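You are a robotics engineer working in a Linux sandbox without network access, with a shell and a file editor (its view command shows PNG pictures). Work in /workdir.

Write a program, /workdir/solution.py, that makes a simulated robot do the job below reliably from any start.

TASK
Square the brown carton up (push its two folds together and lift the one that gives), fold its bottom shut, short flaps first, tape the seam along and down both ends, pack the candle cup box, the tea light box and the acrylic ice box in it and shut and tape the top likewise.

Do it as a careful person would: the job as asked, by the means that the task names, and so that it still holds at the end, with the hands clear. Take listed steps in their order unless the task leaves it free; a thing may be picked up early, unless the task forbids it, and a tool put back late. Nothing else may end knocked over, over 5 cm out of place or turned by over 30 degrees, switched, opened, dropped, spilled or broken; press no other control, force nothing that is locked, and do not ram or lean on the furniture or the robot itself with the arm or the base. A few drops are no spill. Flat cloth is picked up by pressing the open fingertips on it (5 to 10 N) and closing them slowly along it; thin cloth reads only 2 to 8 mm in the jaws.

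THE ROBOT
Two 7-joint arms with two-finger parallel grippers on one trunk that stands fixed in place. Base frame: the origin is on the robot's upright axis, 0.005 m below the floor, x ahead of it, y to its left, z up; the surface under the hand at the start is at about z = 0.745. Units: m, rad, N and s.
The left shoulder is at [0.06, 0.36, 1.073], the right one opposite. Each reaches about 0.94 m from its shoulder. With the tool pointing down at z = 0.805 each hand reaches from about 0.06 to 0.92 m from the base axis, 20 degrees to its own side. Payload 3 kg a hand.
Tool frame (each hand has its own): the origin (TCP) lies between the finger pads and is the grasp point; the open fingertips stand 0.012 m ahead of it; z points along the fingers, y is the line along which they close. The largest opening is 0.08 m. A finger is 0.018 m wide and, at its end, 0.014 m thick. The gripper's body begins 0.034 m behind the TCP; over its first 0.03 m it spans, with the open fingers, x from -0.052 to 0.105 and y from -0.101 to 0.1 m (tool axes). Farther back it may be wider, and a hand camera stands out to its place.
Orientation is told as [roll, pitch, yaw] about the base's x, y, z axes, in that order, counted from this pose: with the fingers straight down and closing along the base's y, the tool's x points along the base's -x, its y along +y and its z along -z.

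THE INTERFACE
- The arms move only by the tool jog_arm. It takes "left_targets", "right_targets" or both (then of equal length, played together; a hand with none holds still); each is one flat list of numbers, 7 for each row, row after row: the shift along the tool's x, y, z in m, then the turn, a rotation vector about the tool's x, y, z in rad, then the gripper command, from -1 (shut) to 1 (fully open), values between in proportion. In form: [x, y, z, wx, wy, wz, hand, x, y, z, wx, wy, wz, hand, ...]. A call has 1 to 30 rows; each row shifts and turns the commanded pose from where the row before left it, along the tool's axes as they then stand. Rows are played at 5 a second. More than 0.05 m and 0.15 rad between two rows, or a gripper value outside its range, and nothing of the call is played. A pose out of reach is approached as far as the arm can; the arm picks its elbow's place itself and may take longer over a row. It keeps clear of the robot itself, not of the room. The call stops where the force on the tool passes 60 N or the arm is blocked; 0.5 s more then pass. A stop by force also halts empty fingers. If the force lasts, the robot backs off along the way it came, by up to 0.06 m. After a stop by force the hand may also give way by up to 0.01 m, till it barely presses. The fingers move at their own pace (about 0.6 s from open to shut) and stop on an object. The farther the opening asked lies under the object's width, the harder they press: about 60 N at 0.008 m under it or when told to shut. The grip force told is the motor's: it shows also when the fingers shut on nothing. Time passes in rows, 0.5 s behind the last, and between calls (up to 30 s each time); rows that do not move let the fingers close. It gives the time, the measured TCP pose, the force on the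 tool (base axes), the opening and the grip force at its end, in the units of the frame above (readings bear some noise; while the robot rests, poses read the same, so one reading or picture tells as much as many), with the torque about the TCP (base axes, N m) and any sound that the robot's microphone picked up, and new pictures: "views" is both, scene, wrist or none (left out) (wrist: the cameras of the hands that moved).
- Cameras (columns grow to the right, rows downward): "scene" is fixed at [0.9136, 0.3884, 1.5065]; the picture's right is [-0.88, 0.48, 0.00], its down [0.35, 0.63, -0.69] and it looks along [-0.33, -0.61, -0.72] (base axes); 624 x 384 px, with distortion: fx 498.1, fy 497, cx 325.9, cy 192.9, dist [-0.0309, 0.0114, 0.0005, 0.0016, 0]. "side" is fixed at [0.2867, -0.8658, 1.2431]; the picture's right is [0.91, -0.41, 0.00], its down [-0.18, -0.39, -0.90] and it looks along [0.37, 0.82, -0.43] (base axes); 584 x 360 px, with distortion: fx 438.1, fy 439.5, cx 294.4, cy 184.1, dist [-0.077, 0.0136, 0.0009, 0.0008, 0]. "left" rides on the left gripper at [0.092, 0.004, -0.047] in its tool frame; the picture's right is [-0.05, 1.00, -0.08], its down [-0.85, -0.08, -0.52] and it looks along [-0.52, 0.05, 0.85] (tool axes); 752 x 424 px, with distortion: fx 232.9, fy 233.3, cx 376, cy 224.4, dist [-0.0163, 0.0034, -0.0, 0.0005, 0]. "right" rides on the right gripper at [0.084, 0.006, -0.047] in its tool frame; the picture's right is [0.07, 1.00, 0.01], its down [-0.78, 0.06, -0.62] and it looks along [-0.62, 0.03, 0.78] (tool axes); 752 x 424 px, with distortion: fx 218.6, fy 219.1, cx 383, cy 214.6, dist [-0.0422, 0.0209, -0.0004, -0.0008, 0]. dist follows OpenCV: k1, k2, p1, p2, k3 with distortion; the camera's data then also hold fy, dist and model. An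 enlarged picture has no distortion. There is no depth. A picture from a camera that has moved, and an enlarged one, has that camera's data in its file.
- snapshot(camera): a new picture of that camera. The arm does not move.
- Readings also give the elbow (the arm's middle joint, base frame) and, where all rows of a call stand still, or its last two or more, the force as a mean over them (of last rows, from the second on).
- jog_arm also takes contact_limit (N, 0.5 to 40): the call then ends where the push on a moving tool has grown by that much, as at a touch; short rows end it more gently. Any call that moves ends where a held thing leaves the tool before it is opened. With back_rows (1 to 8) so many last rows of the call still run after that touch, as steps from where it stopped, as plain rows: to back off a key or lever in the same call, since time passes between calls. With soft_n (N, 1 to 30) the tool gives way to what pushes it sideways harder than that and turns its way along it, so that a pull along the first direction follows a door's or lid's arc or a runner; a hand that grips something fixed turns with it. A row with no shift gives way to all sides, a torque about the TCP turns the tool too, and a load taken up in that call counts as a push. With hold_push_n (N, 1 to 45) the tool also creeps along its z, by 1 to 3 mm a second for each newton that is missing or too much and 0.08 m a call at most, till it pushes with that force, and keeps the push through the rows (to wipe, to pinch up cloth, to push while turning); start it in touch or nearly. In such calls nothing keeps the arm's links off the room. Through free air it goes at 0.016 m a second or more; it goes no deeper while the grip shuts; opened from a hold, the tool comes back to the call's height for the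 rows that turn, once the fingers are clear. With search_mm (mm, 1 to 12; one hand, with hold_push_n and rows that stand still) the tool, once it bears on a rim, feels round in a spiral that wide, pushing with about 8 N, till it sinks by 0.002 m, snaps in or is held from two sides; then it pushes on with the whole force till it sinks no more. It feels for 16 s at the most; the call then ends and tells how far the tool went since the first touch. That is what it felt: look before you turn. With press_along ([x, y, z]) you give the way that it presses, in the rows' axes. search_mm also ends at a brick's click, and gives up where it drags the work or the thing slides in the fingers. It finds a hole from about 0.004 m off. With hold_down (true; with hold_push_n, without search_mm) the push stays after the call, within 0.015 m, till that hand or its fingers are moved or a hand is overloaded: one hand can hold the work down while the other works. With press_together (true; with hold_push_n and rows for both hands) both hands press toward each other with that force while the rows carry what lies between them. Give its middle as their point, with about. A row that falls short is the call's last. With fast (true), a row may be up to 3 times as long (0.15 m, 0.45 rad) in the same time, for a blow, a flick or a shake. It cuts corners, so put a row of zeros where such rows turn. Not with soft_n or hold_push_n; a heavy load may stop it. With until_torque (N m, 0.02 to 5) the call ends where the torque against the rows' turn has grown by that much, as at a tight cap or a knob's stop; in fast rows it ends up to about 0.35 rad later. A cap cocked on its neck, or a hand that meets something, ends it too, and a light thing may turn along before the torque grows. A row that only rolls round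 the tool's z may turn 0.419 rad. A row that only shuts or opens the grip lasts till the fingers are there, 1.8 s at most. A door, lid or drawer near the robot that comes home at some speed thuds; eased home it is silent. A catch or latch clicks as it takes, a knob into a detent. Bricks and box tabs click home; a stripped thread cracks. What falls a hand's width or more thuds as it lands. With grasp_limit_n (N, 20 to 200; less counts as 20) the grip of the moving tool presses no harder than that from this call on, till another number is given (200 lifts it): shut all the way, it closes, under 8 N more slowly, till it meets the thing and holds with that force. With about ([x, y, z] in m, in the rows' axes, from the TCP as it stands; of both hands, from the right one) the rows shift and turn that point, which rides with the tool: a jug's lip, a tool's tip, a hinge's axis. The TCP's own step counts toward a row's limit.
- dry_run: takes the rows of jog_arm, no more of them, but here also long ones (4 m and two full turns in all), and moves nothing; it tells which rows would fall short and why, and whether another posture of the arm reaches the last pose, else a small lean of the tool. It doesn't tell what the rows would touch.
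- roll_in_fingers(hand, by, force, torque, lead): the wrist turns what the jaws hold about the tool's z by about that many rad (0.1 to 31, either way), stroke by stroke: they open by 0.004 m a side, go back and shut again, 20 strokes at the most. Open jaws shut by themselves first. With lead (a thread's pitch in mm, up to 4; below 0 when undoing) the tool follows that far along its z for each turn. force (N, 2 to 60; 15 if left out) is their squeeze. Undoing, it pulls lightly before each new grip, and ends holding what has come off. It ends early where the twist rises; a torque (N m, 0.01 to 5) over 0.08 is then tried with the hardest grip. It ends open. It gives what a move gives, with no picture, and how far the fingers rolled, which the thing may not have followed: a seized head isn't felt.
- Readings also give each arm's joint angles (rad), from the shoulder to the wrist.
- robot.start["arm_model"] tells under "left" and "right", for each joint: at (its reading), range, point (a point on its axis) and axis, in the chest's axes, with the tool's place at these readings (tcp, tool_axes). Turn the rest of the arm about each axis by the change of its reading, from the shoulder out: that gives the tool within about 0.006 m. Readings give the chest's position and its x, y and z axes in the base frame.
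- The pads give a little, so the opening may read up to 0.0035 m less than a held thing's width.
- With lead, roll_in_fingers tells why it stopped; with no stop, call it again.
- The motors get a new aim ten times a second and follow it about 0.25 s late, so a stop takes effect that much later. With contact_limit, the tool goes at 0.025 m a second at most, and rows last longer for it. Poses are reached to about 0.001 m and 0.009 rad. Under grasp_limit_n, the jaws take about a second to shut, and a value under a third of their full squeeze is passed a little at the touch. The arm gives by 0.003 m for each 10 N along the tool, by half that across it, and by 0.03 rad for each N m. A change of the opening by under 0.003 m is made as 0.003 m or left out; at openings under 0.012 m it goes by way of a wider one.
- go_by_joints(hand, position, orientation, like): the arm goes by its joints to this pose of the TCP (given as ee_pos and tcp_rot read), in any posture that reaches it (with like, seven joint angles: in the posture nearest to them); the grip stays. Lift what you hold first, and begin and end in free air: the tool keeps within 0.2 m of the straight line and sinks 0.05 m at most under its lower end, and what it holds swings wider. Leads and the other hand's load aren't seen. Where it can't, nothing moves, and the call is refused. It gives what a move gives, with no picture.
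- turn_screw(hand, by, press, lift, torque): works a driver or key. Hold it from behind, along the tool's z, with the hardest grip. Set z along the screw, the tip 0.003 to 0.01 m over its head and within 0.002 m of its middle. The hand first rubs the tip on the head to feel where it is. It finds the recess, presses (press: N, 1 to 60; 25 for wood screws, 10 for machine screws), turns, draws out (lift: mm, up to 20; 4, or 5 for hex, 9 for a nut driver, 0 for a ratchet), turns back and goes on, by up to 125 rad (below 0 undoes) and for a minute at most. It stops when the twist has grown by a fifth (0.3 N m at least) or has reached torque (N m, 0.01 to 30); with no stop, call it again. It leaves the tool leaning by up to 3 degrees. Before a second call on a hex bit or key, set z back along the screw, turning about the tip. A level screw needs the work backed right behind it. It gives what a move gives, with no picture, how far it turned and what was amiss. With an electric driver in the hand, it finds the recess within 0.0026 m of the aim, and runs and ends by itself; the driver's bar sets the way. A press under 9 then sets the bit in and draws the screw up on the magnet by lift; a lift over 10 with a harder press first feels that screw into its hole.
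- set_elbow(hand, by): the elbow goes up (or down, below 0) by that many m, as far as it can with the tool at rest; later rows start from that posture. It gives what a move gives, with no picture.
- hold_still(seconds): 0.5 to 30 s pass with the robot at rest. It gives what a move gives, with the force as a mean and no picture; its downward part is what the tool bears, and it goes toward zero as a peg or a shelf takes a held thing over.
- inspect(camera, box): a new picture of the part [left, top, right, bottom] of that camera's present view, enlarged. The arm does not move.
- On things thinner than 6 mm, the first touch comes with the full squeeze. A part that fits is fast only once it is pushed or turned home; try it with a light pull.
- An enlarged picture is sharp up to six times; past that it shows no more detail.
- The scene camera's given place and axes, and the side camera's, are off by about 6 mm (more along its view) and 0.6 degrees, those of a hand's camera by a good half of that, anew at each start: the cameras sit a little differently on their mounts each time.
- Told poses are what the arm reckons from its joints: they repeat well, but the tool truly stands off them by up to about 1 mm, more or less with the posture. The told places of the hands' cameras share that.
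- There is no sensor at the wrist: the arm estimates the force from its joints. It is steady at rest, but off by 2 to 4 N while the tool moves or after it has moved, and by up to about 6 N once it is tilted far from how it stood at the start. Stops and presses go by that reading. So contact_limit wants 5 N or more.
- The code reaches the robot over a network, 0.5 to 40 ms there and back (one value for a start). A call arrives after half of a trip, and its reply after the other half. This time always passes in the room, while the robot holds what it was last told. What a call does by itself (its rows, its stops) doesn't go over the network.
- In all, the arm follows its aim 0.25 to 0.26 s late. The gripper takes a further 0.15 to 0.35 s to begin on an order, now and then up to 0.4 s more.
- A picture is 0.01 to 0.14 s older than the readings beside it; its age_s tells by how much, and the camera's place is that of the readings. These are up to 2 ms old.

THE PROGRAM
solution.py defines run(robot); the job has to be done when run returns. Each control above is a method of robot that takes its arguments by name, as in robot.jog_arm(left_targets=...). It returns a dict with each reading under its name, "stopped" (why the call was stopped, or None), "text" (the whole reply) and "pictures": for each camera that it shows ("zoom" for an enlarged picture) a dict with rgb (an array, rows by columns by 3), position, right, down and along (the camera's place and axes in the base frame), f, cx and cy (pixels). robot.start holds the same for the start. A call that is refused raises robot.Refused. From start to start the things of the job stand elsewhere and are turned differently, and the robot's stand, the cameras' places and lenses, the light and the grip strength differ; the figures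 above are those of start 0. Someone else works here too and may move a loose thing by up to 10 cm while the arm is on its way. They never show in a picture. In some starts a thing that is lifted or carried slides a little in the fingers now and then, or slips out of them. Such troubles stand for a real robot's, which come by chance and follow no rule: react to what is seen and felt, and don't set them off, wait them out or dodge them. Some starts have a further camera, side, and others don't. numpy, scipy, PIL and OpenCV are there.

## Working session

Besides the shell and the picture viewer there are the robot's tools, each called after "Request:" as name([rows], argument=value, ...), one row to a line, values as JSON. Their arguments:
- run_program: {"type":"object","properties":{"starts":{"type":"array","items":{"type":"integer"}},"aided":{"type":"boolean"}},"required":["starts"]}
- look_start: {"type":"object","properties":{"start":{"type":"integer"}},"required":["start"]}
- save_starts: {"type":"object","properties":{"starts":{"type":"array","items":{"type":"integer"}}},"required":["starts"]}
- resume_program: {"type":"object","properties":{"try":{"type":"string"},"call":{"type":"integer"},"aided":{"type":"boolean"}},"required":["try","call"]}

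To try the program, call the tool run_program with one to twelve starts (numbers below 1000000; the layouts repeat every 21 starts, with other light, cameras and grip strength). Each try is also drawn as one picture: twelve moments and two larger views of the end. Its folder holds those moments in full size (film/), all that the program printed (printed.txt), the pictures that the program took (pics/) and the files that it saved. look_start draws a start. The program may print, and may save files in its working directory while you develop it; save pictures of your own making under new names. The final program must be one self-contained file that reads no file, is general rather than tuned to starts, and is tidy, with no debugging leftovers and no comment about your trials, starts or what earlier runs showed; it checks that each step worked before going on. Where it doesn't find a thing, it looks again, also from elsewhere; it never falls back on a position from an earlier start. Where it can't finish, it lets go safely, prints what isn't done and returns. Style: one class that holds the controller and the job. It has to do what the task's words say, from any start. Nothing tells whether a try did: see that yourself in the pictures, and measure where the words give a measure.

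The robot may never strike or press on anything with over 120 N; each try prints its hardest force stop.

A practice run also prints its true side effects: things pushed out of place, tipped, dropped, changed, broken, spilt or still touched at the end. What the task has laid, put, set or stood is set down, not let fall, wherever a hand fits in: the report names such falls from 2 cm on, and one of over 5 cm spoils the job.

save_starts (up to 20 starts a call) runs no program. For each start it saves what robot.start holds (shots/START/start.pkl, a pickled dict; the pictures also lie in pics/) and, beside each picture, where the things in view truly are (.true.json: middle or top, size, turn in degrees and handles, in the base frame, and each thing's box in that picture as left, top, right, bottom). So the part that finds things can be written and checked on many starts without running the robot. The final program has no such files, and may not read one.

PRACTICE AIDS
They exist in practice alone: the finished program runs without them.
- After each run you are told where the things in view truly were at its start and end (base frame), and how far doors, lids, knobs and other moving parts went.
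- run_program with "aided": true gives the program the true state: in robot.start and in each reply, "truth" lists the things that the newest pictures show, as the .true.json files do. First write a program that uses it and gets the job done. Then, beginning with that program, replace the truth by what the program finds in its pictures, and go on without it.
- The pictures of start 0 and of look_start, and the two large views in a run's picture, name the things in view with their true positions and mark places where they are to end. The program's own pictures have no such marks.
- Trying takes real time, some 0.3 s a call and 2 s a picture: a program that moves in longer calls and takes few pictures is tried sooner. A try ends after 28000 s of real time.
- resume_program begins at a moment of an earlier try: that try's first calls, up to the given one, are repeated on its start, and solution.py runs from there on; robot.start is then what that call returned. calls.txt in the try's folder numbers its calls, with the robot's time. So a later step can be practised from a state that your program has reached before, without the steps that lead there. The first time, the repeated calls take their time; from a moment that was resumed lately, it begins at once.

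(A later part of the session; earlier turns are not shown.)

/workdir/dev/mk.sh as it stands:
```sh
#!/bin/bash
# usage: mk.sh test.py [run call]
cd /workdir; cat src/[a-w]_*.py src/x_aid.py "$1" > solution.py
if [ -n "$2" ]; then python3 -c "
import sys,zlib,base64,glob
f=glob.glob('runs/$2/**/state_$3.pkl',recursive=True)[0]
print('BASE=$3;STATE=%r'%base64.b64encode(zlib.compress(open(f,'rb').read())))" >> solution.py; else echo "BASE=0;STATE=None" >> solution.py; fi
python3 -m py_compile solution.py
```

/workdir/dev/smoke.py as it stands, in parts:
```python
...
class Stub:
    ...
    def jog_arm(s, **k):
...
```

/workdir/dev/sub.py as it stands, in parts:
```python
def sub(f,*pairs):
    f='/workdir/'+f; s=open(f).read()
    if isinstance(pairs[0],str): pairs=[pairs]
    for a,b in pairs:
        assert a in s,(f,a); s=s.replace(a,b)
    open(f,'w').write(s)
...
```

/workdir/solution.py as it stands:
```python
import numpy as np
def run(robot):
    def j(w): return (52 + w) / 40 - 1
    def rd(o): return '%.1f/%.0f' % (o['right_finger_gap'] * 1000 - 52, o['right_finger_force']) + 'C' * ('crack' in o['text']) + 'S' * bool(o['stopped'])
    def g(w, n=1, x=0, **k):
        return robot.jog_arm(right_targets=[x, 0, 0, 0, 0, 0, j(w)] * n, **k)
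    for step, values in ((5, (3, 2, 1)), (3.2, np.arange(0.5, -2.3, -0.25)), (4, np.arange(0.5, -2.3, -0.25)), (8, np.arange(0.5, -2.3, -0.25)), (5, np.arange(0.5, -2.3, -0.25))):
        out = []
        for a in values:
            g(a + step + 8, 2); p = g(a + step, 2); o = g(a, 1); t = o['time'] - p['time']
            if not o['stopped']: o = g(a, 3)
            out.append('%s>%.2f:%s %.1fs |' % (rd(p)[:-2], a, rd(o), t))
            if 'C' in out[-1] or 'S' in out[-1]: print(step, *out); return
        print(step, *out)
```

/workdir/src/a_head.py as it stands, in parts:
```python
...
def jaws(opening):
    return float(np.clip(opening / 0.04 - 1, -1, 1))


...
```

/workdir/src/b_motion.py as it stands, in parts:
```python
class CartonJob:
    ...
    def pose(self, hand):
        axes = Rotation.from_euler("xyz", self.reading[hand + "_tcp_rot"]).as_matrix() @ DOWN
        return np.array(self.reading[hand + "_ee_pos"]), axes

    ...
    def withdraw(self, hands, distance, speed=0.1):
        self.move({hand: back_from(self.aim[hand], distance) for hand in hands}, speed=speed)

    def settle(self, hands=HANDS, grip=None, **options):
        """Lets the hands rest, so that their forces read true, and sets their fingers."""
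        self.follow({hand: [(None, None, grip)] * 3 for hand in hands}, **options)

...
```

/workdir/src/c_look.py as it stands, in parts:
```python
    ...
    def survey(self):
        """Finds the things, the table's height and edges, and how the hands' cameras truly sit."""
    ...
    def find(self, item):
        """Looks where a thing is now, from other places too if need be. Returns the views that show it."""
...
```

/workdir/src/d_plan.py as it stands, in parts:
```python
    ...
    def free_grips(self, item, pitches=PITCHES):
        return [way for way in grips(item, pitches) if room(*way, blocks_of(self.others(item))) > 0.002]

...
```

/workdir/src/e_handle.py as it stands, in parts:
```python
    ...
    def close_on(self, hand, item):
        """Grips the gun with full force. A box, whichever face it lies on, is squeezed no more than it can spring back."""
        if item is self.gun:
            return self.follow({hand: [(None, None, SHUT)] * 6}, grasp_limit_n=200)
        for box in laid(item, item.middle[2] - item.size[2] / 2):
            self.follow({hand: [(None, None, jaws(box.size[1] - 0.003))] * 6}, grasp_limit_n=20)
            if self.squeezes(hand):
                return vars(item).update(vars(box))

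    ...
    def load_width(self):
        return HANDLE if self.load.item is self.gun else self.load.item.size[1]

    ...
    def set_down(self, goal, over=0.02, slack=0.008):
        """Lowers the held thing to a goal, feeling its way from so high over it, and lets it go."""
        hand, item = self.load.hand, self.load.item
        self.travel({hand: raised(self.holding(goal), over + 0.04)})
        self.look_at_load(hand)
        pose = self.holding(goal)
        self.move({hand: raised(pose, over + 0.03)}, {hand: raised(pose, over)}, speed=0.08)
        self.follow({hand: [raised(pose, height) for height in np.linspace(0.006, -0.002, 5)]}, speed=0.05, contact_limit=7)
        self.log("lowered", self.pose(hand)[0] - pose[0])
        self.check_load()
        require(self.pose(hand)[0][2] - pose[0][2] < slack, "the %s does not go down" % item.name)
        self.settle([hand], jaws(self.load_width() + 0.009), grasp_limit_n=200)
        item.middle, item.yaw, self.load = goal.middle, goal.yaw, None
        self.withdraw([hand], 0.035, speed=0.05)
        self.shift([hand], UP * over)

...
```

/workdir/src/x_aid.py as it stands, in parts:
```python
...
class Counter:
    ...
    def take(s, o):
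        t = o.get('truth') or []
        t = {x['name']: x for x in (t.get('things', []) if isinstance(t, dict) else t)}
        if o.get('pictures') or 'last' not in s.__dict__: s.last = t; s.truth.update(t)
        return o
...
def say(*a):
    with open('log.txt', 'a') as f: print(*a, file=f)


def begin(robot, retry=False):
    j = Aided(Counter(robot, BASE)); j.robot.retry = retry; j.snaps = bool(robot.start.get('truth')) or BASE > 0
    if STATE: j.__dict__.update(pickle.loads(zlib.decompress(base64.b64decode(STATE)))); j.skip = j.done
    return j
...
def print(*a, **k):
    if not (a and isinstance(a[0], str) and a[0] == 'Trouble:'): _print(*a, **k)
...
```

```bash
cd /workdir && python3 - <<'EOF'
import re,glob,collections
W={'candle':52,'tea':42,'acrylic':50,'tape':22}
D=collections.defaultdict(list)
for f in sorted(glob.glob('runs/0[5-8]*/log.txt')):
    r,s=re.search(r'(\d+)_start(\d+)',f).groups()
    for l in open(f):
        m=re.search(r'load: (\w+) .*gap ([\d.]+) (\d+) N',l)
        if m: D[int(s)].append((int(r),m[1],float(m[2])*1000-W[m[1]],int(m[3])))
for s in sorted(D):
    g=[x for x in D[s] if x[1]=='tape']; b=[x for x in D[s] if x[1]!='tape' and x[0]>=65]; o=[x for x in D[s] if x[1]!='tape' and x[0]<65]
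    print(s,'gun %.1f/%d'%g[0][2:] if g else '','|',' '.join(sorted(set('%s%.1f/%d'%(x[1][0],x[2],x[3]) for x in b))[:7]),'| SHUT '+' '.join(sorted(set('%s%.1f/%d'%(x[1][0],x[2],x[3]) for x in o))[:4]) if o else '')
EOF
```

```text
1 gun 0.1/35 | a-0.7/20 a-0.7/21 a-1.0/20 c-1.0/12 c-1.3/12 c-1.3/14 t-1.1/20 
2 gun 0.0/34 | a-0.7/19 a-0.9/18 a-1.0/18 c-1.1/14 c-1.2/14 c-1.2/15 t-1.0/18 
3 gun 0.0/21 | a-0.3/10 a-0.5/10 a-0.5/21 c-0.5/10 c-0.7/10 t-0.4/11 t-0.6/10 
4 gun 0.1/40 | a-0.2/13 a-0.2/19 a0.0/12 c-0.1/12 c-0.3/12 c-0.3/13 t-0.2/12 
5 gun 0.0/33 | a-0.6/18 a-0.6/19 c-0.6/12 t-0.8/18 t-0.8/19 
6 gun 0.0/56 | a-0.6/17 c-0.7/17 c-1.1/16 t-0.6/17 t-1.0/16 t-1.0/17 
7 gun 0.1/56 | a-1.0/16 c-1.2/16 c-1.4/14 c-1.4/15 c-1.4/16 t-1.1/16 t-1.1/17 
8 gun 0.0/50 | a-0.5/14 a-0.7/15 c-0.9/13 c-0.9/14 c-1.2/14 t-0.8/16 t-0.8/19 
9 gun 0.1/34 | a-0.1/10 a-0.1/11 a-0.3/20 c-0.4/10 t-0.2/10 t-0.5/19 t-0.7/20 
10 gun 0.0/67 | a-0.1/13 a-0.4/18 a-0.4/19 a-0.4/20 a-0.7/19 a-0.7/20 c-0.1/14 
12 gun 0.0/21 | a-0.7/21 a0.0/10 a0.0/11 c-0.2/10 c-0.6/11 t-0.4/21 t-0.4/9 
13 gun -0.1/24 | a-0.4/18 a-0.5/17 a-0.7/18 a-0.9/18 c-0.3/8 c-0.3/9 c-0.7/10 
14 gun 0.0/56 | a-0.8/16 a-0.8/17 a-1.0/17 c-1.1/10 c-1.1/11 c-1.3/11 t-1.5/16 
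15 gun 0.0/38 | a-0.7/9 c-1.0/8 c-1.2/10 c-1.2/7 c-1.2/8 t-0.9/10 t-0.9/8 
17 gun -0.1/58 | a-0.8/16 c-1.0/17 c-1.3/16 t-0.9/17 t-1.2/16 
18 gun -0.1/58 | a-0.9/16 a-1.1/16 c-1.2/14 c-1.5/14 t-3.7/16 t-4.2/16 
19 gun 0.0/44 | a-0.4/16 c-0.5/16 t-0.2/17 t-0.5/14 t-0.5/15 
21 gun -0.1/22 | a-0.3/9 a0.0/9 c-0.4/9 t-0.4/8 
22 gun 0.0/64 | a-0.4/18 a-0.4/20 c-0.4/18 c-0.4/19 t-0.2/18 t-0.4/19 
23 gun 0.0/60 | a-0.3/17 c-0.5/16 c-0.9/18 t-0.6/16 t-0.6/17 
24 gun 0.0/43 | a-1.0/12 a-1.3/12 c-1.5/7 t-5.1/9 
28 gun -0.1/50 | c-1.0/13 c-1.0/15 c-1.0/16 t-0.7/14 t-0.7/16 t-1.0/15 
29 gun 0.0/28 | a-0.1/9 c-0.1/9 c-0.4/8 t-0.2/8 t-0.2/9 
30  | a-0.3/10 c-0.3/12 t-0.4/10 
31 gun 0.0/24 | a-0.2/9 a0.0/9 c-0.3/9 t-0.2/9 
32 gun 0.0/51 | a-0.6/18 a-0.8/19 c-1.0/15 c-1.1/18 t-1.0/19 t-1.0/20 
36 gun 0.0/51 | a-0.4/18 c-0.8/14 c-0.8/15 c-0.8/16 t-0.5/15 t-0.8/16 t-0.8/17 
37 gun 0.0/56 | a-0.3/16 a-0.6/16 c-0.8/16 c-0.8/17 t-0.6/16 t-0.7/15 
41 gun 0.1/42 | a-0.4/12 a0.0/14 c-1.0/12 t-0.5/12 t-0.9/14 
50  | c-11.2/10 t-5.6/7 
53 gun 0.1/65 | a-0.4/19 c-0.6/17 c-0.6/18 t-0.4/18 t-0.6/19 
58 gun 0.0/45 | a-1.0/16 c-1.1/16 c-1.5/16 t-1.0/17 t-1.3/16 
62 gun 0.0/61 | a-0.3/18 a0.0/21 c-0.5/16 c-0.5/17 t-0.4/17 t-0.4/18 
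```

```bash
cd /workdir && cat > dev/t8.py <<'EOF'

def run(robot):
    s = begin(robot); s.skip = 0; s.survey(); rng = np.random.default_rng(1)
    def g(h, w, n, **k):
        return robot.jog_arm(**{h + '_targets': [0, 0, 0, 0, 0, 0, jaws(w / 1000)] * n}, **k)
    def close_on(h, item):
        w = item.size[1] * 1000; out = []
        for d, n in ((4.5, 16), (5.5, 10), (3.8, 10), (7, 6), (60, 3)):
            R = []
            for k in range(n):
                g(h, w + 16 + rng.uniform(-4, 0), 2, grasp_limit_n=200)
                o = g(h, w - d, 6, grasp_limit_n=20)
                if 'crack' in o['text'] or o['stopped']: break
                R.append((o[h + '_finger_gap'] * 1000 - w, o[h + '_finger_force']))
            R = np.array(R).reshape(-1, 2)
            out.append('%.1f: %d' % (d, len(R)) + (' %.1f..%.1f %.0f..%.0f' % (R[:, 0].max(), R[:, 0].min(), R[:, 1].min(), R[:, 1].max()) if len(R) else '') + ' |')
            if len(R) < n: out.append('CRACK'); break
        say('T', item.name[:3], h[0], *out)
        raise RuntimeError
    s.close_on = close_on
    for b in s.boxes:
        if not s.free_grips(b): continue
        for attempt in range(2):
            try: s.find(b); s.take(b, [b])
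            except RuntimeError as e:
                s.aim = {h: s.pose(h) for h in HANDS}; s.settle(HANDS, jaws(0.068)); s.withdraw(HANDS, 0.04); s.settle(HANDS, OPEN)
                if not str(e): break
EOF
dev/mk.sh dev/t8.py
```

```text
(no output)
```

Request:
run_program(starts=[50,14,22,15])

```text
start 50: the program ran to its end; ended at 240 s after 103 calls; force stops 0; side effects: order cups broken; order lights broken; order ice broken; picture: runs/099_start50/film.png
truly, at the start (base frame, m): brown carton middle [0.636, -0.215, 0.737], turned -44.0 degrees; candle cup box middle [0.482, -0.029, 0.756], turned -85.0 degrees; brown carton inside top [0.605, -0.247, 0.806], turned -44.0 degrees; tea light box middle [0.668, 0.028, 0.754], turned 157.0 degrees; acrylic ice box middle [0.658, 0.187, 0.755], turned -68.0 degrees; brown carton left bottom flap middle [0.56, -0.254, 0.743], turned to 0.0 degrees (shut 90.0, open 0.0); brown carton front bottom flap middle [0.577, -0.276, 0.737], turned to 0.0 degrees (shut 90.0, open 0.0); brown carton left wall middle [0.616, -0.196, 0.743], turned to 2.0 degrees (shut 90.0, open 0.0); brown carton left top flap middle [0.673, -0.137, 0.743], turned to 0.0 degrees (shut 90.0, open 0.0); brown carton back bottom flap middle [0.674, -0.37, 0.745], turned to 0.0 degrees (shut 90.0, open 0.0); brown carton front top flap middle [0.695, -0.154, 0.737], turned to 0.0 degrees (shut 90.0, open 0.0); brown carton right bottom flap middle [0.697, -0.386, 0.739], turned to -0.0 degrees (shut 90.0, open 0.0); brown carton back wall middle [0.733, -0.309, 0.745], turned to 178.0 degrees (shut 90.0, open 0.0)
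truly, at the end (base frame, m): brown carton middle [0.636, -0.215, 0.737], turned -44.0 degrees; candle cup box middle [0.483, -0.029, 0.756], turned -85.0 degrees; brown carton inside top [0.605, -0.247, 0.806], turned -44.0 degrees; tea light box middle [0.669, 0.029, 0.754], turned 157.0 degrees; acrylic ice box middle [0.659, 0.187, 0.755], turned -68.0 degrees; leaflet middle [0.952, 0.088, 0.867], turned -39.0 degrees; brown carton left top flap middle [0.673, -0.137, 0.743], turned to 0.0 degrees (shut 90.0, open 0.0); brown carton front top flap middle [0.695, -0.154, 0.737], turned to 0.0 degrees (shut 90.0, open 0.0); brown carton left wall middle [0.616, -0.196, 0.743], turned to 2.0 degrees (shut 90.0, open 0.0)
truly, parts that move: brown carton left bottom flap turns from 90 (shut) to 0 (open) degrees: 0 at the start, 0 to 0 on the way, 0 at the end; brown carton front bottom flap turns from 90 (shut) to 0 (open) degrees: 0 at the start, 0 to 0 on the way, 0 at the end; brown carton left wall turns from 90 (shut) to 0 (open) degrees: 2 at the start, 2 to 2 on the way, 2 at the end; brown carton left top flap turns from 90 (shut) to 0 (open) degrees: 0 at the start, 0 to 0 on the way, 0 at the end; brown carton back bottom flap turns from 90 (shut) to 0 (open) degrees: 0 at the start, 0 to 0 on the way, 0 at the end; brown carton front top flap turns from 90 (shut) to 0 (open) degrees: 0 at the start, 0 to 0 on the way, 0 at the end; brown carton right bottom flap turns from 90 (shut) to 0 (open) degrees: -0 at the start, -0 to -0 on the way, -0 at the end; brown carton back wall turns from 90 (shut) to 0 (open) degrees: 178 at the start, 178 to 178 on the way, 178 at the end

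start 14: the program ran to its end; ended at 632 s after 275 calls; force stops 0; side effects: order cups broken; picture: runs/099_start14/film.png
truly, at the start (base frame, m): brown carton middle [0.459, -0.099, 0.744], turned -120.0 degrees; candle cup box middle [0.45, 0.085, 0.764], turned 69.0 degrees; brown carton inside top [0.42, -0.077, 0.814], turned -120.0 degrees; tea light box middle [0.356, 0.135, 0.762], turned -171.0 degrees; acrylic ice box middle [0.643, 0.102, 0.763], turned -143.0 degrees; brown carton back top flap middle [0.464, -0.259, 0.753], turned to 0.0 degrees (shut 90.0, open 0.0); brown carton right top flap middle [0.446, -0.281, 0.747], turned to -0.0 degrees (shut 90.0, open 0.0); brown carton front top flap middle [0.532, -0.142, 0.744], turned to 0.0 degrees (shut 90.0, open 0.0); brown carton left top flap middle [0.543, -0.117, 0.751], turned to 0.0 degrees (shut 90.0, open 0.0); red tape gun middle [0.474, -0.435, 0.772], turned 13.0 degrees; brown carton back wall middle [0.39, -0.216, 0.753], turned to 178.0 degrees (shut 90.0, open 0.0); leaflet middle [0.835, -0.234, 0.875], turned -74.0 degrees; brown carton right wall middle [0.376, -0.24, 0.747], turned to 2.0 degrees (shut 90.0, open 0.0); brown carton left wall middle [0.473, -0.076, 0.751], turned to 2.0 degrees (shut 90.0, open 0.0); brown carton back bottom flap middle [0.317, -0.173, 0.753], turned to 0.0 degrees (shut 90.0, open 0.0); brown carton right bottom flap middle [0.306, -0.198, 0.747], turned to -0.0 degrees (shut 90.0, open 0.0)
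truly, at the end (base frame, m): brown carton middle [0.459, -0.099, 0.744], turned -120.0 degrees; candle cup box middle [0.451, 0.084, 0.764], turned 70.0 degrees; brown carton inside top [0.42, -0.077, 0.814], turned -120.0 degrees; tea light box middle [0.355, 0.134, 0.762], turned -172.0 degrees; acrylic ice box middle [0.645, 0.102, 0.763], turned -141.0 degrees; brown carton left top flap middle [0.543, -0.117, 0.751], turned to 0.0 degrees (shut 90.0, open 0.0); brown carton left wall middle [0.473, -0.076, 0.751], turned to 2.0 degrees (shut 90.0, open 0.0); brown carton front top flap middle [0.532, -0.142, 0.744], turned to 0.0 degrees (shut 90.0, open 0.0); brown carton left bottom flap middle [0.403, -0.034, 0.751], turned to 0.0 degrees (shut 90.0, open 0.0); brown carton front bottom flap middle [0.385, -0.056, 0.744], turned to 0.0 degrees (shut 90.0, open 0.0); leaflet middle [0.835, -0.234, 0.875], turned -74.0 degrees; brown carton back top flap middle [0.464, -0.259, 0.753], turned to 0.0 degrees (shut 90.0, open 0.0); brown carton back wall middle [0.39, -0.216, 0.753], turned to 178.0 degrees (shut 90.0, open 0.0); brown carton back bottom flap middle [0.317, -0.173, 0.753], turned to 0.0 degrees (shut 90.0, open 0.0); brown carton right top flap middle [0.446, -0.281, 0.747], turned to -0.0 degrees (shut 90.0, open 0.0); brown carton right wall middle [0.376, -0.24, 0.747], turned to 2.0 degrees (shut 90.0, open 0.0)
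truly, parts that move: brown carton back top flap turns from 90 (shut) to 0 (open) degrees: 0 at the start, 0 to 0 on the way, 0 at the end; brown carton right top flap turns from 90 (shut) to 0 (open) degrees: -0 at the start, -0 to -0 on the way, -0 at the end; brown carton front top flap turns from 90 (shut) to 0 (open) degrees: 0 at the start, 0 to 0 on the way, 0 at the end; brown carton left top flap turns from 90 (shut) to 0 (open) degrees: 0 at the start, 0 to 0 on the way, 0 at the end; brown carton back wall turns from 90 (shut) to 0 (open) degrees: 178 at the start, 178 to 178 on the way, 178 at the end; brown carton right wall turns from 90 (shut) to 0 (open) degrees: 2 at the start, 2 to 2 on the way, 2 at the end; brown carton left wall turns from 90 (shut) to 0 (open) degrees: 2 at the start, 2 to 2 on the way, 2 at the end; brown carton back bottom flap turns from 90 (shut) to 0 (open) degrees: 0 at the start, 0 to 0 on the way, 0 at the end

start 22: the program ran to its end; ended at 703 s after 317 calls; force stops 0; side effects: none; picture: runs/099_start22/film.png
truly, at the start (base frame, m): brown carton middle [0.579, -0.194, 0.749], turned -60.0 degrees; candle cup box middle [0.466, -0.067, 0.769], turned 30.0 degrees; brown carton inside top [0.54, -0.216, 0.819], turned -60.0 degrees; tea light box middle [0.59, 0.057, 0.767], turned 138.0 degrees; acrylic ice box middle [0.683, -0.035, 0.768], turned 132.0 degrees; brown carton back bottom flap middle [0.574, -0.353, 0.758], turned to 0.0 degrees (shut 90.0, open 0.0); brown carton front bottom flap middle [0.505, -0.237, 0.749], turned to 0.0 degrees (shut 90.0, open 0.0); brown carton left bottom flap middle [0.495, -0.211, 0.756], turned to 0.0 degrees (shut 90.0, open 0.0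); brown carton right bottom flap middle [0.591, -0.375, 0.752], turned to -0.0 degrees (shut 90.0, open 0.0); brown carton back wall middle [0.647, -0.31, 0.758], turned to 178.0 degrees (shut 90.0, open 0.0); brown carton left wall middle [0.565, -0.17, 0.756], turned to 2.0 degrees (shut 90.0, open 0.0); brown carton right wall middle [0.661, -0.334, 0.752], turned to 2.0 degrees (shut 90.0, open 0.0); brown carton back top flap middle [0.72, -0.267, 0.758], turned to 0.0 degrees (shut 90.0, open 0.0); brown carton left top flap middle [0.635, -0.129, 0.756], turned to 0.0 degrees (shut 90.0, open 0.0); brown carton front top flap middle [0.652, -0.151, 0.749], turned to 0.0 degrees (shut 90.0, open 0.0); brown carton right top flap middle [0.731, -0.293, 0.752], turned to -0.0 degrees (shut 90.0, open 0.0)
truly, at the end (base frame, m): brown carton middle [0.579, -0.194, 0.749], turned -60.0 degrees; candle cup box middle [0.521, -0.032, 0.769], turned 31.0 degrees; brown carton inside top [0.54, -0.216, 0.819], turned -60.0 degrees; tea light box middle [0.59, 0.057, 0.767], turned 138.0 degrees; acrylic ice box middle [0.682, -0.035, 0.768], turned 132.0 degrees; brown carton left top flap middle [0.635, -0.129, 0.756], turned to 0.0 degrees (shut 90.0, open 0.0); brown carton front top flap middle [0.652, -0.151, 0.749], turned to 0.0 degrees (shut 90.0, open 0.0); brown carton left wall middle [0.565, -0.17, 0.756], turned to 2.0 degrees (shut 90.0, open 0.0); brown carton back top flap middle [0.72, -0.267, 0.758], turned to 0.0 degrees (shut 90.0, open 0.0); brown carton left bottom flap middle [0.495, -0.211, 0.756], turned to 0.0 degrees (shut 90.0, open 0.0); brown carton right top flap middle [0.731, -0.293, 0.752], turned to -0.0 degrees (shut 90.0, open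 0.0); brown carton front bottom flap middle [0.505, -0.237, 0.749], turned to 0.0 degrees (shut 90.0, open 0.0); brown carton back wall middle [0.647, -0.31, 0.758], turned to 178.0 degrees (shut 90.0, open 0.0); brown carton right wall middle [0.661, -0.334, 0.752], turned to 2.0 degrees (shut 90.0, open 0.0); leaflet middle [1.029, -0.005, 0.88], turned -53.0 degrees; brown carton back bottom flap middle [0.574, -0.353, 0.758], turned to 0.0 degrees (shut 90.0, open 0.0)
truly, parts that move: brown carton back bottom flap turns from 90 (shut) to 0 (open) degrees: 0 at the start, 0 to 0 on the way, 0 at the end; brown carton front bottom flap turns from 90 (shut) to 0 (open) degrees: 0 at the start, 0 to 0 on the way, 0 at the end; brown carton left bottom flap turns from 90 (shut) to 0 (open) degrees: 0 at the start, 0 to 0 on the way, 0 at the end; brown carton right bottom flap turns from 90 (shut) to 0 (open) degrees: -0 at the start, -0 to -0 on the way, -0 at the end; brown carton back wall turns from 90 (shut) to 0 (open) degrees: 178 at the start, 178 to 178 on the way, 178 at the end; brown carton left wall turns from 90 (shut) to 0 (open) degrees: 2 at the start, 2 to 2 on the way, 2 at the end; brown carton right wall turns from 90 (shut) to 0 (open) degrees: 2 at the start, 2 to 2 on the way, 2 at the end; brown carton back top flap turns from 90 (shut) to 0 (open) degrees: 0 at the start, 0 to 0 on the way, 0 at the end

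start 15: the program ran to its end; ended at 622 s after 295 calls; force stops 0; side effects: order cups broken; order lights broken; picture: runs/099_start15/film.png
truly, at the start (base frame, m): brown carton middle [0.671, -0.304, 0.746], turned -30.0 degrees; candle cup box middle [0.533, -0.148, 0.765], turned 15.0 degrees; brown carton inside top [0.649, -0.342, 0.815], turned -30.0 degrees; tea light box middle [0.604, 0.04, 0.763], turned -58.0 degrees; acrylic ice box middle [0.772, -0.041, 0.764], turned 49.0 degrees; brown carton left bottom flap middle [0.607, -0.36, 0.752], turned to 0.0 degrees (shut 90.0, open 0.0); brown carton front bottom flap middle [0.629, -0.377, 0.746], turned to 0.0 degrees (shut 90.0, open 0.0); brown carton left wall middle [0.647, -0.29, 0.752], turned to 2.0 degrees (shut 90.0, open 0.0); brown carton back bottom flap middle [0.746, -0.445, 0.755], turned to 0.0 degrees (shut 90.0, open 0.0)
truly, at the end (base frame, m): brown carton middle [0.671, -0.304, 0.746], turned -30.0 degrees; candle cup box middle [0.533, -0.149, 0.765], turned 15.0 degrees; brown carton inside top [0.649, -0.342, 0.815], turned -30.0 degrees; tea light box middle [0.603, 0.04, 0.763], turned -57.0 degrees; acrylic ice box middle [0.773, -0.04, 0.764], turned 48.0 degrees; brown carton left top flap middle [0.688, -0.22, 0.752], turned to 0.0 degrees (shut 90.0, open 0.0); brown carton front top flap middle [0.714, -0.23, 0.746], turned to 0.0 degrees (shut 90.0, open 0.0); leaflet middle [0.999, 0.024, 0.877], turned -52.0 degrees; brown carton back top flap middle [0.831, -0.298, 0.755], turned to 0.0 degrees (shut 90.0, open 0.0); brown carton left wall middle [0.647, -0.29, 0.752], turned to 2.0 degrees (shut 90.0, open 0.0); brown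 carton back wall middle [0.788, -0.371, 0.755], turned to 178.0 degrees (shut 90.0, open 0.0); brown carton left bottom flap middle [0.607, -0.36, 0.752], turned to 0.0 degrees (shut 90.0, open 0.0); brown carton front bottom flap middle [0.629, -0.377, 0.746], turned to 0.0 degrees (shut 90.0, open 0.0); brown carton back bottom flap middle [0.746, -0.445, 0.755], turned to 0.0 degrees (shut 90.0, open 0.0); brown carton right bottom flap middle [0.771, -0.455, 0.748], turned to -0.0 degrees (shut 90.0, open 0.0); door lever middle [0.852, 0.614, 1.025], turned to -0.0 degrees (shut 0.0, open 40.0)
truly, parts that move: brown carton left bottom flap turns from 90 (shut) to 0 (open) degrees: 0 at the start, 0 to 0 on the way, 0 at the end; brown carton front bottom flap turns from 90 (shut) to 0 (open) degrees: 0 at the start, 0 to 0 on the way, 0 at the end; brown carton left wall turns from 90 (shut) to 0 (open) degrees: 2 at the start, 2 to 2 on the way, 2 at the end; brown carton back bottom flap turns from 90 (shut) to 0 (open) degrees: 0 at the start, 0 to 0 on the way, 0 at the end; brown carton back wall turns from 90 (shut) to 0 (open) degrees: 178 at the start, 178 to 178 on the way, 178 at the end; brown carton left top flap turns from 90 (shut) to 0 (open) degrees: 0 at the start, 0 to 0 on the way, 0 at the end; brown carton back top flap turns from 90 (shut) to 0 (open) degrees: 0 at the start, 0 to 0 on the way, 0 at the end; brown carton front top flap turns from 90 (shut) to 0 (open) degrees: 0 at the start, 0 to 0 on the way, 0 at the end
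```

```bash
cd /workdir && grep '^T ' runs/099_start*/log.txt | cut -c15-
```

```text
14/log.txt:T can r 4.5: 16 -2.0..-2.6 10..14 | 5.5: 10 -3.2..-3.5 10..14 | 3.8: 0 | CRACK
14/log.txt:T tea l 4.5: 16 -1.7..-1.7 15..17 | 5.5: 10 -1.7..-1.9 16..17 | 3.8: 10 -1.7..-1.7 11..13 | 7.0: 6 -1.9..-1.9 16..17 | 60.0: 3 -1.9..-1.9 16..17 |
14/log.txt:T acr r 4.5: 16 -0.8..-0.8 16..17 | 5.5: 10 -0.8..-0.8 16..17 | 3.8: 10 -0.8..-0.8 16..17 | 7.0: 6 -0.8..-0.8 16..17 | 60.0: 3 -0.8..-1.0 16..17 |
15/log.txt:T can r 4.5: 16 -2.1..-2.5 10..13 | 5.5: 10 -2.7..-3.2 11..13 | 3.8: 10 -2.5..-2.7 5..9 | 7.0: 6 -4.3..-4.5 12..14 | 60.0: 0 | CRACK
15/log.txt:T tea r 4.5: 16 -2.0..-2.4 10..13 | 5.5: 10 -2.4..-3.1 11..14 | 3.8: 10 -2.4..-2.6 4..7 | 7.0: 3 -4.2..-4.2 14..16 | CRACK
15/log.txt:T acr r 4.5: 16 -0.9..-1.4 15..19 | 5.5: 10 -1.2..-1.4 17..18 | 3.8: 10 -0.9..-1.2 12..15 | 7.0: 6 -1.2..-1.2 17..18 | 60.0: 3 -1.2..-1.4 18..18 |
22/log.txt:T can r 4.5: 16 -0.4..-0.4 16..18 | 5.5: 10 -0.4..-0.4 17..18 | 3.8: 10 -0.4..-0.4 17..19 | 7.0: 6 -0.4..-0.4 17..19 | 60.0: 3 -0.4..-0.4 18..19 |
22/log.txt:T tea r 4.5: 16 -0.4..-0.4 17..19 | 5.5: 10 -0.4..-0.4 17..19 | 3.8: 10 -0.4..-0.4 17..19 | 7.0: 6 -0.4..-0.4 18..19 | 60.0: 3 -0.4..-0.4 18..19 |
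22/log.txt:T acr r 4.5: 16 -0.4..-0.4 18..19 | 5.5: 10 -0.4..-0.4 17..19 | 3.8: 10 -0.4..-0.4 18..19 | 7.0: 6 -0.4..-0.4 18..19 | 60.0: 3 -0.4..-0.4 18..19 |
50/log.txt:T can r 4.5: 0 | CRACK
50/log.txt:T tea r 4.5: 0 | CRACK
50/log.txt:T acr l 4.5: 16 -2.7..-2.7 8..10 | 5.5: 10 -3.4..-3.8 6..10 | 3.8: 2 -3.1..-3.4 3..4 | CRACK
```

```bash
cd /workdir && python3 - <<'EOF'
s=open('dev/t8.py').read()
s=s.replace("for d, n in ((4.5, 16), (5.5, 10), (3.8, 10), (7, 6), (60, 3)):","for d, n, two in ((3.2, 12, 1), (3.2, 8, 0), (4, 8, 1)):")
s=s.replace("o = g(h, w - d, 6, grasp_limit_n=20)","o = robot.jog_arm(**{h + '_targets': [0, 0, 0, 0, 0, 0, jaws((w + 0.8) / 1000)] * 2 * two + [0, 0, 0, 0, 0, 0, jaws((w - d) / 1000)] * 6})")
open('dev/t8.py','w').write(s)
EOF
dev/mk.sh dev/t8.py
```

```text
(no output)
```

Request:
run_program(starts=[50,24,14])

```text
start 50: the program ran to its end; ended at 263 s after 113 calls; force stops 0; side effects: order cups broken; order lights broken; picture: runs/100_start50/film.png
truly, at the start (base frame, m): brown carton middle [0.636, -0.215, 0.737], turned -44.0 degrees; candle cup box middle [0.482, -0.029, 0.756], turned -85.0 degrees; brown carton inside top [0.605, -0.247, 0.806], turned -44.0 degrees; tea light box middle [0.668, 0.028, 0.754], turned 157.0 degrees; acrylic ice box middle [0.658, 0.187, 0.755], turned -68.0 degrees; brown carton left bottom flap middle [0.56, -0.254, 0.743], turned to 0.0 degrees (shut 90.0, open 0.0); brown carton front bottom flap middle [0.577, -0.276, 0.737], turned to 0.0 degrees (shut 90.0, open 0.0); brown carton left wall middle [0.616, -0.196, 0.743], turned to 2.0 degrees (shut 90.0, open 0.0); brown carton left top flap middle [0.673, -0.137, 0.743], turned to 0.0 degrees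 (shut 90.0, open 0.0); brown carton back bottom flap middle [0.674, -0.37, 0.745], turned to 0.0 degrees (shut 90.0, open 0.0); brown carton front top flap middle [0.695, -0.154, 0.737], turned to 0.0 degrees (shut 90.0, open 0.0); brown carton right bottom flap middle [0.697, -0.386, 0.739], turned to -0.0 degrees (shut 90.0, open 0.0); brown carton back wall middle [0.733, -0.309, 0.745], turned to 178.0 degrees (shut 90.0, open 0.0)
truly, at the end (base frame, m): brown carton middle [0.636, -0.215, 0.737], turned -44.0 degrees; candle cup box middle [0.569, 0.01, 0.756], turned -89.0 degrees; brown carton inside top [0.605, -0.247, 0.806], turned -44.0 degrees; tea light box middle [0.668, 0.028, 0.754], turned 156.0 degrees; acrylic ice box middle [0.659, 0.187, 0.755], turned -68.0 degrees; leaflet middle [0.952, 0.088, 0.867], turned -39.0 degrees; brown carton left top flap middle [0.673, -0.137, 0.743], turned to 0.0 degrees (shut 90.0, open 0.0); brown carton front top flap middle [0.695, -0.154, 0.737], turned to 0.0 degrees (shut 90.0, open 0.0); brown carton left wall middle [0.616, -0.196, 0.743], turned to 2.0 degrees (shut 90.0, open 0.0)
truly, parts that move: brown carton left bottom flap turns from 90 (shut) to 0 (open) degrees: 0 at the start, 0 to 0 on the way, 0 at the end; brown carton front bottom flap turns from 90 (shut) to 0 (open) degrees: 0 at the start, 0 to 0 on the way, 0 at the end; brown carton left wall turns from 90 (shut) to 0 (open) degrees: 2 at the start, 2 to 2 on the way, 2 at the end; brown carton left top flap turns from 90 (shut) to 0 (open) degrees: 0 at the start, 0 to 0 on the way, 0 at the end; brown carton back bottom flap turns from 90 (shut) to 0 (open) degrees: 0 at the start, 0 to 0 on the way, 0 at the end; brown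 carton front top flap turns from 90 (shut) to 0 (open) degrees: 0 at the start, 0 to 0 on the way, 0 at the end; brown carton right bottom flap turns from 90 (shut) to 0 (open) degrees: -0 at the start, -0 to -0 on the way, -0 at the end; brown carton back wall turns from 90 (shut) to 0 (open) degrees: 178 at the start, 178 to 178 on the way, 178 at the end

start 24: the program ran to its end; ended at 180 s after 76 calls; force stops 0; side effects: none; picture: runs/100_start24/film.png
truly, at the start (base frame, m): brown carton middle [0.666, -0.001, 0.737], turned -74.0 degrees; candle cup box middle [0.448, 0.035, 0.756], turned -32.0 degrees; brown carton inside top [0.623, -0.014, 0.806], turned -74.0 degrees; tea light box middle [0.461, 0.11, 0.754], turned -38.0 degrees; acrylic ice box middle [0.575, 0.15, 0.755], turned -140.0 degrees; brown carton back bottom flap middle [0.622, -0.155, 0.746], turned to 0.0 degrees (shut 90.0, open 0.0); brown carton right bottom flap middle [0.634, -0.18, 0.739], turned to -0.0 degrees (shut 90.0, open 0.0); brown carton right wall middle [0.712, -0.157, 0.739], turned to 2.0 degrees (shut 90.0, open 0.0); brown carton back wall middle [0.704, -0.131, 0.746], turned to 178.0 degrees (shut 90.0, open 0.0); brown carton front bottom flap middle [0.584, -0.025, 0.737], turned to 0.0 degrees (shut 90.0, open 0.0); brown carton right top flap middle [0.79, -0.134, 0.739], turned to -0.0 degrees (shut 90.0, open 0.0); brown carton back top flap middle [0.785, -0.106, 0.746], turned to 0.0 degrees (shut 90.0, open 0.0); brown carton left bottom flap middle [0.58, 0.002, 0.743], turned to 0.0 degrees (shut 90.0, open 0.0); brown carton left wall middle [0.658, 0.025, 0.743], turned to 2.0 degrees (shut 90.0, open 0.0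); red tape gun middle [0.831, -0.341, 0.764], turned 7.0 degrees; brown carton front top flap middle [0.747, 0.023, 0.737], turned to 0.0 degrees (shut 90.0, open 0.0)
truly, at the end (base frame, m): brown carton middle [0.666, -0.001, 0.737], turned -74.0 degrees; candle cup box middle [0.448, 0.035, 0.756], turned -32.0 degrees; brown carton inside top [0.623, -0.014, 0.806], turned -74.0 degrees; tea light box middle [0.461, 0.11, 0.754], turned -38.0 degrees; acrylic ice box middle [0.574, 0.151, 0.755], turned -139.0 degrees; brown carton left bottom flap middle [0.58, 0.002, 0.743], turned to 0.0 degrees (shut 90.0, open 0.0); brown carton left wall middle [0.658, 0.025, 0.743], turned to 2.0 degrees (shut 90.0, open 0.0); brown carton front bottom flap middle [0.584, -0.026, 0.737], turned to -0.0 degrees (shut 90.0, open 0.0); brown carton left top flap middle [0.736, 0.048, 0.743], turned to 0.0 degrees (shut 90.0, open 0.0); brown carton front top flap middle [0.747, 0.023, 0.737], turned to 0.0 degrees (shut 90.0, open 0.0); leaflet middle [0.879, 0.177, 0.868], turned -68.0 degrees; brown carton back bottom flap middle [0.622, -0.155, 0.746], turned to 0.0 degrees (shut 90.0, open 0.0); brown carton back wall middle [0.704, -0.131, 0.746], turned to 178.0 degrees (shut 90.0, open 0.0); brown carton back top flap middle [0.786, -0.107, 0.746], turned to 0.0 degrees (shut 90.0, open 0.0); brown carton right bottom flap middle [0.634, -0.18, 0.739], turned to -0.0 degrees (shut 90.0, open 0.0); brown carton right wall middle [0.712, -0.157, 0.739], turned to 2.0 degrees (shut 90.0, open 0.0)
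truly, parts that move: brown carton back bottom flap turns from 90 (shut) to 0 (open) degrees: 0 at the start, 0 to 0 on the way, 0 at the end; brown carton right bottom flap turns from 90 (shut) to 0 (open) degrees: -0 at the start, -0 to -0 on the way, -0 at the end; brown carton right wall turns from 90 (shut) to 0 (open) degrees: 2 at the start, 2 to 2 on the way, 2 at the end; brown carton back wall turns from 90 (shut) to 0 (open) degrees: 178 at the start, 178 to 178 on the way, 178 at the end; brown carton front bottom flap turns from 90 (shut) to 0 (open) degrees: 0 at the start, 0 to 0 on the way, -0 at the end; brown carton right top flap turns from 90 (shut) to 0 (open) degrees: -0 at the start, -0 to -0 on the way, -0 at the end; brown carton back top flap turns from 90 (shut) to 0 (open) degrees: 0 at the start, 0 to 0 on the way, 0 at the end; brown carton left bottom flap turns from 90 (shut) to 0 (open) degrees: 0 at the start, 0 to 0 on the way, 0 at the end

start 14: the program ran to its end; ended at 465 s after 218 calls; force stops 0; side effects: none; picture: runs/100_start14/film.png
truly, at the start (base frame, m): brown carton middle [0.459, -0.099, 0.744], turned -120.0 degrees; candle cup box middle [0.45, 0.085, 0.764], turned 69.0 degrees; brown carton inside top [0.42, -0.077, 0.814], turned -120.0 degrees; tea light box middle [0.356, 0.135, 0.762], turned -171.0 degrees; acrylic ice box middle [0.643, 0.102, 0.763], turned -143.0 degrees; brown carton back top flap middle [0.464, -0.259, 0.753], turned to 0.0 degrees (shut 90.0, open 0.0); brown carton right top flap middle [0.446, -0.281, 0.747], turned to -0.0 degrees (shut 90.0, open 0.0); brown carton front top flap middle [0.532, -0.142, 0.744], turned to 0.0 degrees (shut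 90.0, open 0.0); brown carton left top flap middle [0.543, -0.117, 0.751], turned to 0.0 degrees (shut 90.0, open 0.0); red tape gun middle [0.474, -0.435, 0.772], turned 13.0 degrees; brown carton back wall middle [0.39, -0.216, 0.753], turned to 178.0 degrees (shut 90.0, open 0.0); leaflet middle [0.835, -0.234, 0.875], turned -74.0 degrees; brown carton right wall middle [0.376, -0.24, 0.747], turned to 2.0 degrees (shut 90.0, open 0.0); brown carton left wall middle [0.473, -0.076, 0.751], turned to 2.0 degrees (shut 90.0, open 0.0); brown carton back bottom flap middle [0.317, -0.173, 0.753], turned to 0.0 degrees (shut 90.0, open 0.0); brown carton right bottom flap middle [0.306, -0.198, 0.747], turned to -0.0 degrees (shut 90.0, open 0.0)
truly, at the end (base frame, m): brown carton middle [0.459, -0.099, 0.744], turned -120.0 degrees; candle cup box middle [0.449, 0.084, 0.764], turned 69.0 degrees; brown carton inside top [0.42, -0.077, 0.814], turned -120.0 degrees; tea light box middle [0.317, 0.076, 0.762], turned -172.0 degrees; acrylic ice box middle [0.645, 0.102, 0.763], turned -143.0 degrees; brown carton left top flap middle [0.543, -0.117, 0.751], turned to 0.0 degrees (shut 90.0, open 0.0); brown carton left wall middle [0.473, -0.076, 0.751], turned to 2.0 degrees (shut 90.0, open 0.0); brown carton front top flap middle [0.532, -0.142, 0.744], turned to 0.0 degrees (shut 90.0, open 0.0); brown carton left bottom flap middle [0.403, -0.034, 0.751], turned to 0.0 degrees (shut 90.0, open 0.0); brown carton front bottom flap middle [0.385, -0.056, 0.744], turned to 0.0 degrees (shut 90.0, open 0.0); leaflet middle [0.835, -0.234, 0.875], turned -74.0 degrees; brown carton back top flap middle [0.464, -0.259, 0.753], turned to 0.0 degrees (shut 90.0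, open 0.0); brown carton back wall middle [0.39, -0.216, 0.753], turned to 178.0 degrees (shut 90.0, open 0.0); brown carton back bottom flap middle [0.317, -0.173, 0.753], turned to 0.0 degrees (shut 90.0, open 0.0); brown carton right top flap middle [0.446, -0.281, 0.747], turned to -0.0 degrees (shut 90.0, open 0.0); brown carton right wall middle [0.376, -0.24, 0.747], turned to 2.0 degrees (shut 90.0, open 0.0)
truly, parts that move: brown carton back top flap turns from 90 (shut) to 0 (open) degrees: 0 at the start, 0 to 0 on the way, 0 at the end; brown carton right top flap turns from 90 (shut) to 0 (open) degrees: -0 at the start, -0 to -0 on the way, -0 at the end; brown carton front top flap turns from 90 (shut) to 0 (open) degrees: 0 at the start, 0 to 0 on the way, 0 at the end; brown carton left top flap turns from 90 (shut) to 0 (open) degrees: 0 at the start, 0 to 0 on the way, 0 at the end; brown carton back wall turns from 90 (shut) to 0 (open) degrees: 178 at the start, 178 to 178 on the way, 178 at the end; brown carton right wall turns from 90 (shut) to 0 (open) degrees: 2 at the start, 2 to 2 on the way, 2 at the end; brown carton left wall turns from 90 (shut) to 0 (open) degrees: 2 at the start, 2 to 2 on the way, 2 at the end; brown carton back bottom flap turns from 90 (shut) to 0 (open) degrees: 0 at the start, 0 to 0 on the way, 0 at the end
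```

```bash
cd /workdir && grep '^T ' runs/100_start*/log.txt | cut -c15-
```

```text
14/log.txt:T can r 3.2: 12 -1.3..-1.3 10..12 | 3.2: 8 -1.3..-1.3 11..12 | 4.0: 8 -1.8..-2.0 10..12 |
14/log.txt:T tea r 3.2: 12 -1.0..-1.0 11..12 | 3.2: 8 -1.0..-1.0 10..12 | 4.0: 8 -1.1..-1.5 16..17 |
14/log.txt:T acr r 3.2: 12 -0.8..-1.0 16..16 | 3.2: 8 -0.8..-1.0 15..16 | 4.0: 8 -1.0..-1.0 17..22 |
24/log.txt:T acr l 3.2: 12 -1.0..-1.0 8..12 | 3.2: 8 -1.0..-1.0 8..9 | 4.0: 8 -1.3..-1.3 12..13 |
50/log.txt:T can r 3.2: 0 | CRACK
50/log.txt:T tea r 3.2: 2 -2.2..-2.2 3..6 | CRACK
50/log.txt:T acr l 3.2: 12 -1.4..-1.7 6..9 | 3.2: 8 -1.4..-1.4 6..7 | 4.0: 8 -1.7..-2.1 9..10 |
```

```bash
cd /workdir && for s in 3 9 12 13; do for f in runs/0[678]*_start$s/log.txt; do echo $f $(grep -o '^[0-9]* load: [a-z]*\|gap [0-9.]* [0-9]* N' $f | sed 's/ load: \(.\).*/\1/; s/gap [0-9.]* /:/; s/ N/,/' | tr -d '\n'); done; done | grep ':'
```

```text
runs/074_start3/log.txt 23a:21,52c:10,72t:21,
runs/075_start3/log.txt 22a:21,50c:10,69t:21,217t:21,254t:21,
runs/076_start3/log.txt 21a:10,48c:10,66t:11,204t:21,211t:21,255t:21,329c:10,351t:10,373a:10,449t:21,456t:21,503t:21,
runs/074_start9/log.txt 23c:10,42t:20,185a:20,227t:34,264t:34,
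runs/075_start9/log.txt 22c:10,39t:19,
runs/078_start9/log.txt 21c:10,37t:10,184t:10,201a:10,220t:34,262t:33,
runs/082_start9/log.txt 21c:10,37t:10,54a:11,204t:34,245t:34,332c:10,353t:10,375a:11,449t:34,494t:34,
runs/075_start12/log.txt 43a:21,191t:21,233t:21,271t:21,302t:21,311t:21,342t:21,351t:21,
runs/076_start12/log.txt 24t:9,41a:10,208c:10,228t:21,235t:21,275t:21,348c:11,371t:10,393a:11,469t:21,476t:21,520t:21,
runs/065_start13/log.txt 24c:8,43t:18,62a:17,
runs/068_start13/log.txt 24c:9,43t:18,61a:18,
runs/070_start13/log.txt 23c:9,42t:18,62a:18,217t:24,245t:23,282t:23,
runs/072_start13/log.txt 197t:23,225t:22,256t:22,330c:10,361t:18,382a:18,
runs/073_start13/log.txt 470t:23,504t:23,525t:23,
```

```bash
cd /workdir && for r in 075_start3 076_start3; do echo "# $r"; grep -n -B1 -A2 'size\[1\] - 0.003' runs/$r/solution.py | cut -c1-170; grep -A9 '^def grips' runs/$r/solution.py | grep 'jaws(\|OPEN' | cut -c1-170; done
```

```text
# 075_start3
1139-        """Grips the gun with full force and a box gently. The soft one is not squeezed by more than it can spring back."""
1140:        self.settle([hand], jaws(item.size[1] - 0.003) if item.name == SOFT else SHUT,
1141-                    grasp_limit_n=200 if item is self.gun else 20)
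1142-        self.settle([hand])
        return [("right", (item.middle + UP * 0.001, frame(-UP, -along), jaws(0.055)))]
              jaws(width + 0.016)) for way in (along, -along) for pitch in pitches]
# 076_start3
1163-        for box in laid(item, item.middle[2] - item.size[2] / 2):
1164:            self.follow({hand: [(None, None, jaws(box.size[1] - 0.003))] * 6}, grasp_limit_n=20)
1165-            if self.squeezes(hand):
1166-                return vars(item).update(vars(box))
        return [("right", (item.middle + UP * 0.001, frame(-UP, -along), jaws(0.055)))]
              jaws(width + 0.016)) for way in (along, -along) for pitch in pitches]
```

```bash
cd /workdir && cat dev/sub.py; cat > tmp/e.py <<'EOF'
import sys; sys.path.insert(0,'dev')
from sub import *
sub('src/e_handle.py','[(None, None, SHUT)] * 6}, grasp_limit_n=200)','[(None, None, SHUT)] * 6})')
sub('src/e_handle.py','jaws(box.size[1] - 0.003))] * 6}, grasp_limit_n=20)','jaws(box.size[1] - 0.0033))] * 6})')
sub('src/e_handle.py','jaws(self.load_width() + 0.009), grasp_limit_n=200)','jaws(self.load_width() + 0.009))')
EOF
python3 tmp/e.py; grep -n grasp_limit src/*.py; for n in 36 62 50 21 22; do echo "# $n"; grep -m6 -h '^[0-9]* pressed\|^[0-9]* 6:\|^[0-9]* opened\|stopped in.*force' runs/084_start$n/log.txt | sed 's/  */ /g; s/ T \[.*//' | cut -c1-190; done
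```

```text
def sub(f,*pairs):
    f='/workdir/'+f; s=open(f).read()
    if isinstance(pairs[0],str): pairs=[pairs]
    for a,b in pairs:
        assert a in s,(f,a); s=s.replace(a,b)
    open(f,'w').write(s)
def cut(f,a,b,new):
    f='/workdir/'+f; s=open(f).read(); i=s.index(a); k=s.index(b,i) if b else len(s)
    open(f,'w').write(s[:i]+new+s[k:])
# 36
 [75] ['stopped in row 5 (left hand): the force on the tool passed its limit at 60 N (the readings are from after the stop); the commanded pose is now the measured one']
TROUBLE require:75 < follow:864 < move:872 < open_up:1389 stopped in row 5 (left hand): the force on the tool passed its limit at 60 N (the readings are from after the stop); the commanded p
92 pressed: L[-13.1 17.7 8.2] R[ 13.5 -14.4 -1.4] | th 2.5 mid [ 0.621 -0.191 0.751] yaw -49.5
95 6: L[-13.3 17.7 8.8] R[ 14.4 -15.6 -1. ] | th 6.3 mid [ 0.621 -0.191 0.755] yaw -49.6
98 opened: L[-3.4 5. 1.4] R[ 5.2 -4.4 0.3] | th 87.1 mid [ 0.582 -0.145 0.819] yaw -49.5
 [351] ['stopped in row 1 (left hand): the force on the tool passed its limit at 60 N (the readings are from after the stop); the commanded pose is now the measured one']
# 62
 [92] ['stopped in row 5 (left hand): the force on the tool passed its limit at 60 N (the readings are from after the stop); the commanded pose is now the measured one']
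TROUBLE require:75 < follow:864 < move:872 < open_up:1389 stopped in row 5 (left hand): the force on the tool passed its limit at 60 N (the readings are from after the stop); the commanded p
109 pressed: L[-17.5 19.1 7.9] R[ 14.6 -15.9 -0.4] | th 2.1 mid [ 0.633 -0.161 0.753] yaw -43.2
112 6: L[-17.1 18.9 7.9] R[ 16.3 -17.1 -0.2] | th 6.3 mid [ 0.633 -0.161 0.758] yaw -43.3
115 opened: L[-2.7 6.4 0.2] R[ 2.3 -5.3 2.7] | th 87.1 mid [ 0.589 -0.119 0.822] yaw -43.2
# 50
99 pressed: L[-10.6 16.2 8.5] R[ 9. -18.3 0.8] | th 2.3 mid [ 0.621 -0.062 0.741] yaw -64.2
102 6: L[-9.2 16.7 8.8] R[ 8.8 -20. 2.2] | th 6.3 mid [ 0.621 -0.062 0.746] yaw -64.2
105 opened: L[-1.4 0.2 2.8] R[ 0.8 -4.2 1.5] | th 88.5 mid [ 0.595 -0.009 0.81 ] yaw -63.9
 [107] ['stopped in row 4 (left hand): the force on the tool passed its limit at 60 N (the readings are from after the stop); the commanded pose is now the measured one']
TROUBLE require:75 < follow:864 < move:872 < open_up:1397 stopped in row 4 (left hand): the force on the tool passed its limit at 60 N (the readings are from after the stop); the commanded p
# 21
86 pressed: L[ 7.5 16.6 -0.4] R[ -8.5 -17.3 -1.8] | th 2.0 mid [ 0.552 -0.21 0.751] yaw -113.7
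89 6: L[ 8.3 15.8 -1. ] R[ -6.9 -17.6 -0.9] | th 5.1 mid [ 0.552 -0.21 0.755] yaw -113.6
92 opened: L[ 1.7 1.9 -0.3] R[-1. -4.9 3.1] | th 87.4 mid [ 0.573 -0.158 0.82 ] yaw -113.6
# 22
99 pressed: L[-2.1 20.2 5.7] R[ 1. -20.2 1. ] | th 2.0 mid [ 0.613 -0.139 0.754] yaw -89.6
102 6: L[-2. 20.5 5.6] R[ -0.9 -21.2 0.7] | th 5.1 mid [ 0.613 -0.138 0.757] yaw -89.6
105 opened: L[-1. 0.7 2.4] R[ 1.3 -4.1 3.3] | th 87.1 mid [ 0.611 -0.081 0.822] yaw -89.7
```

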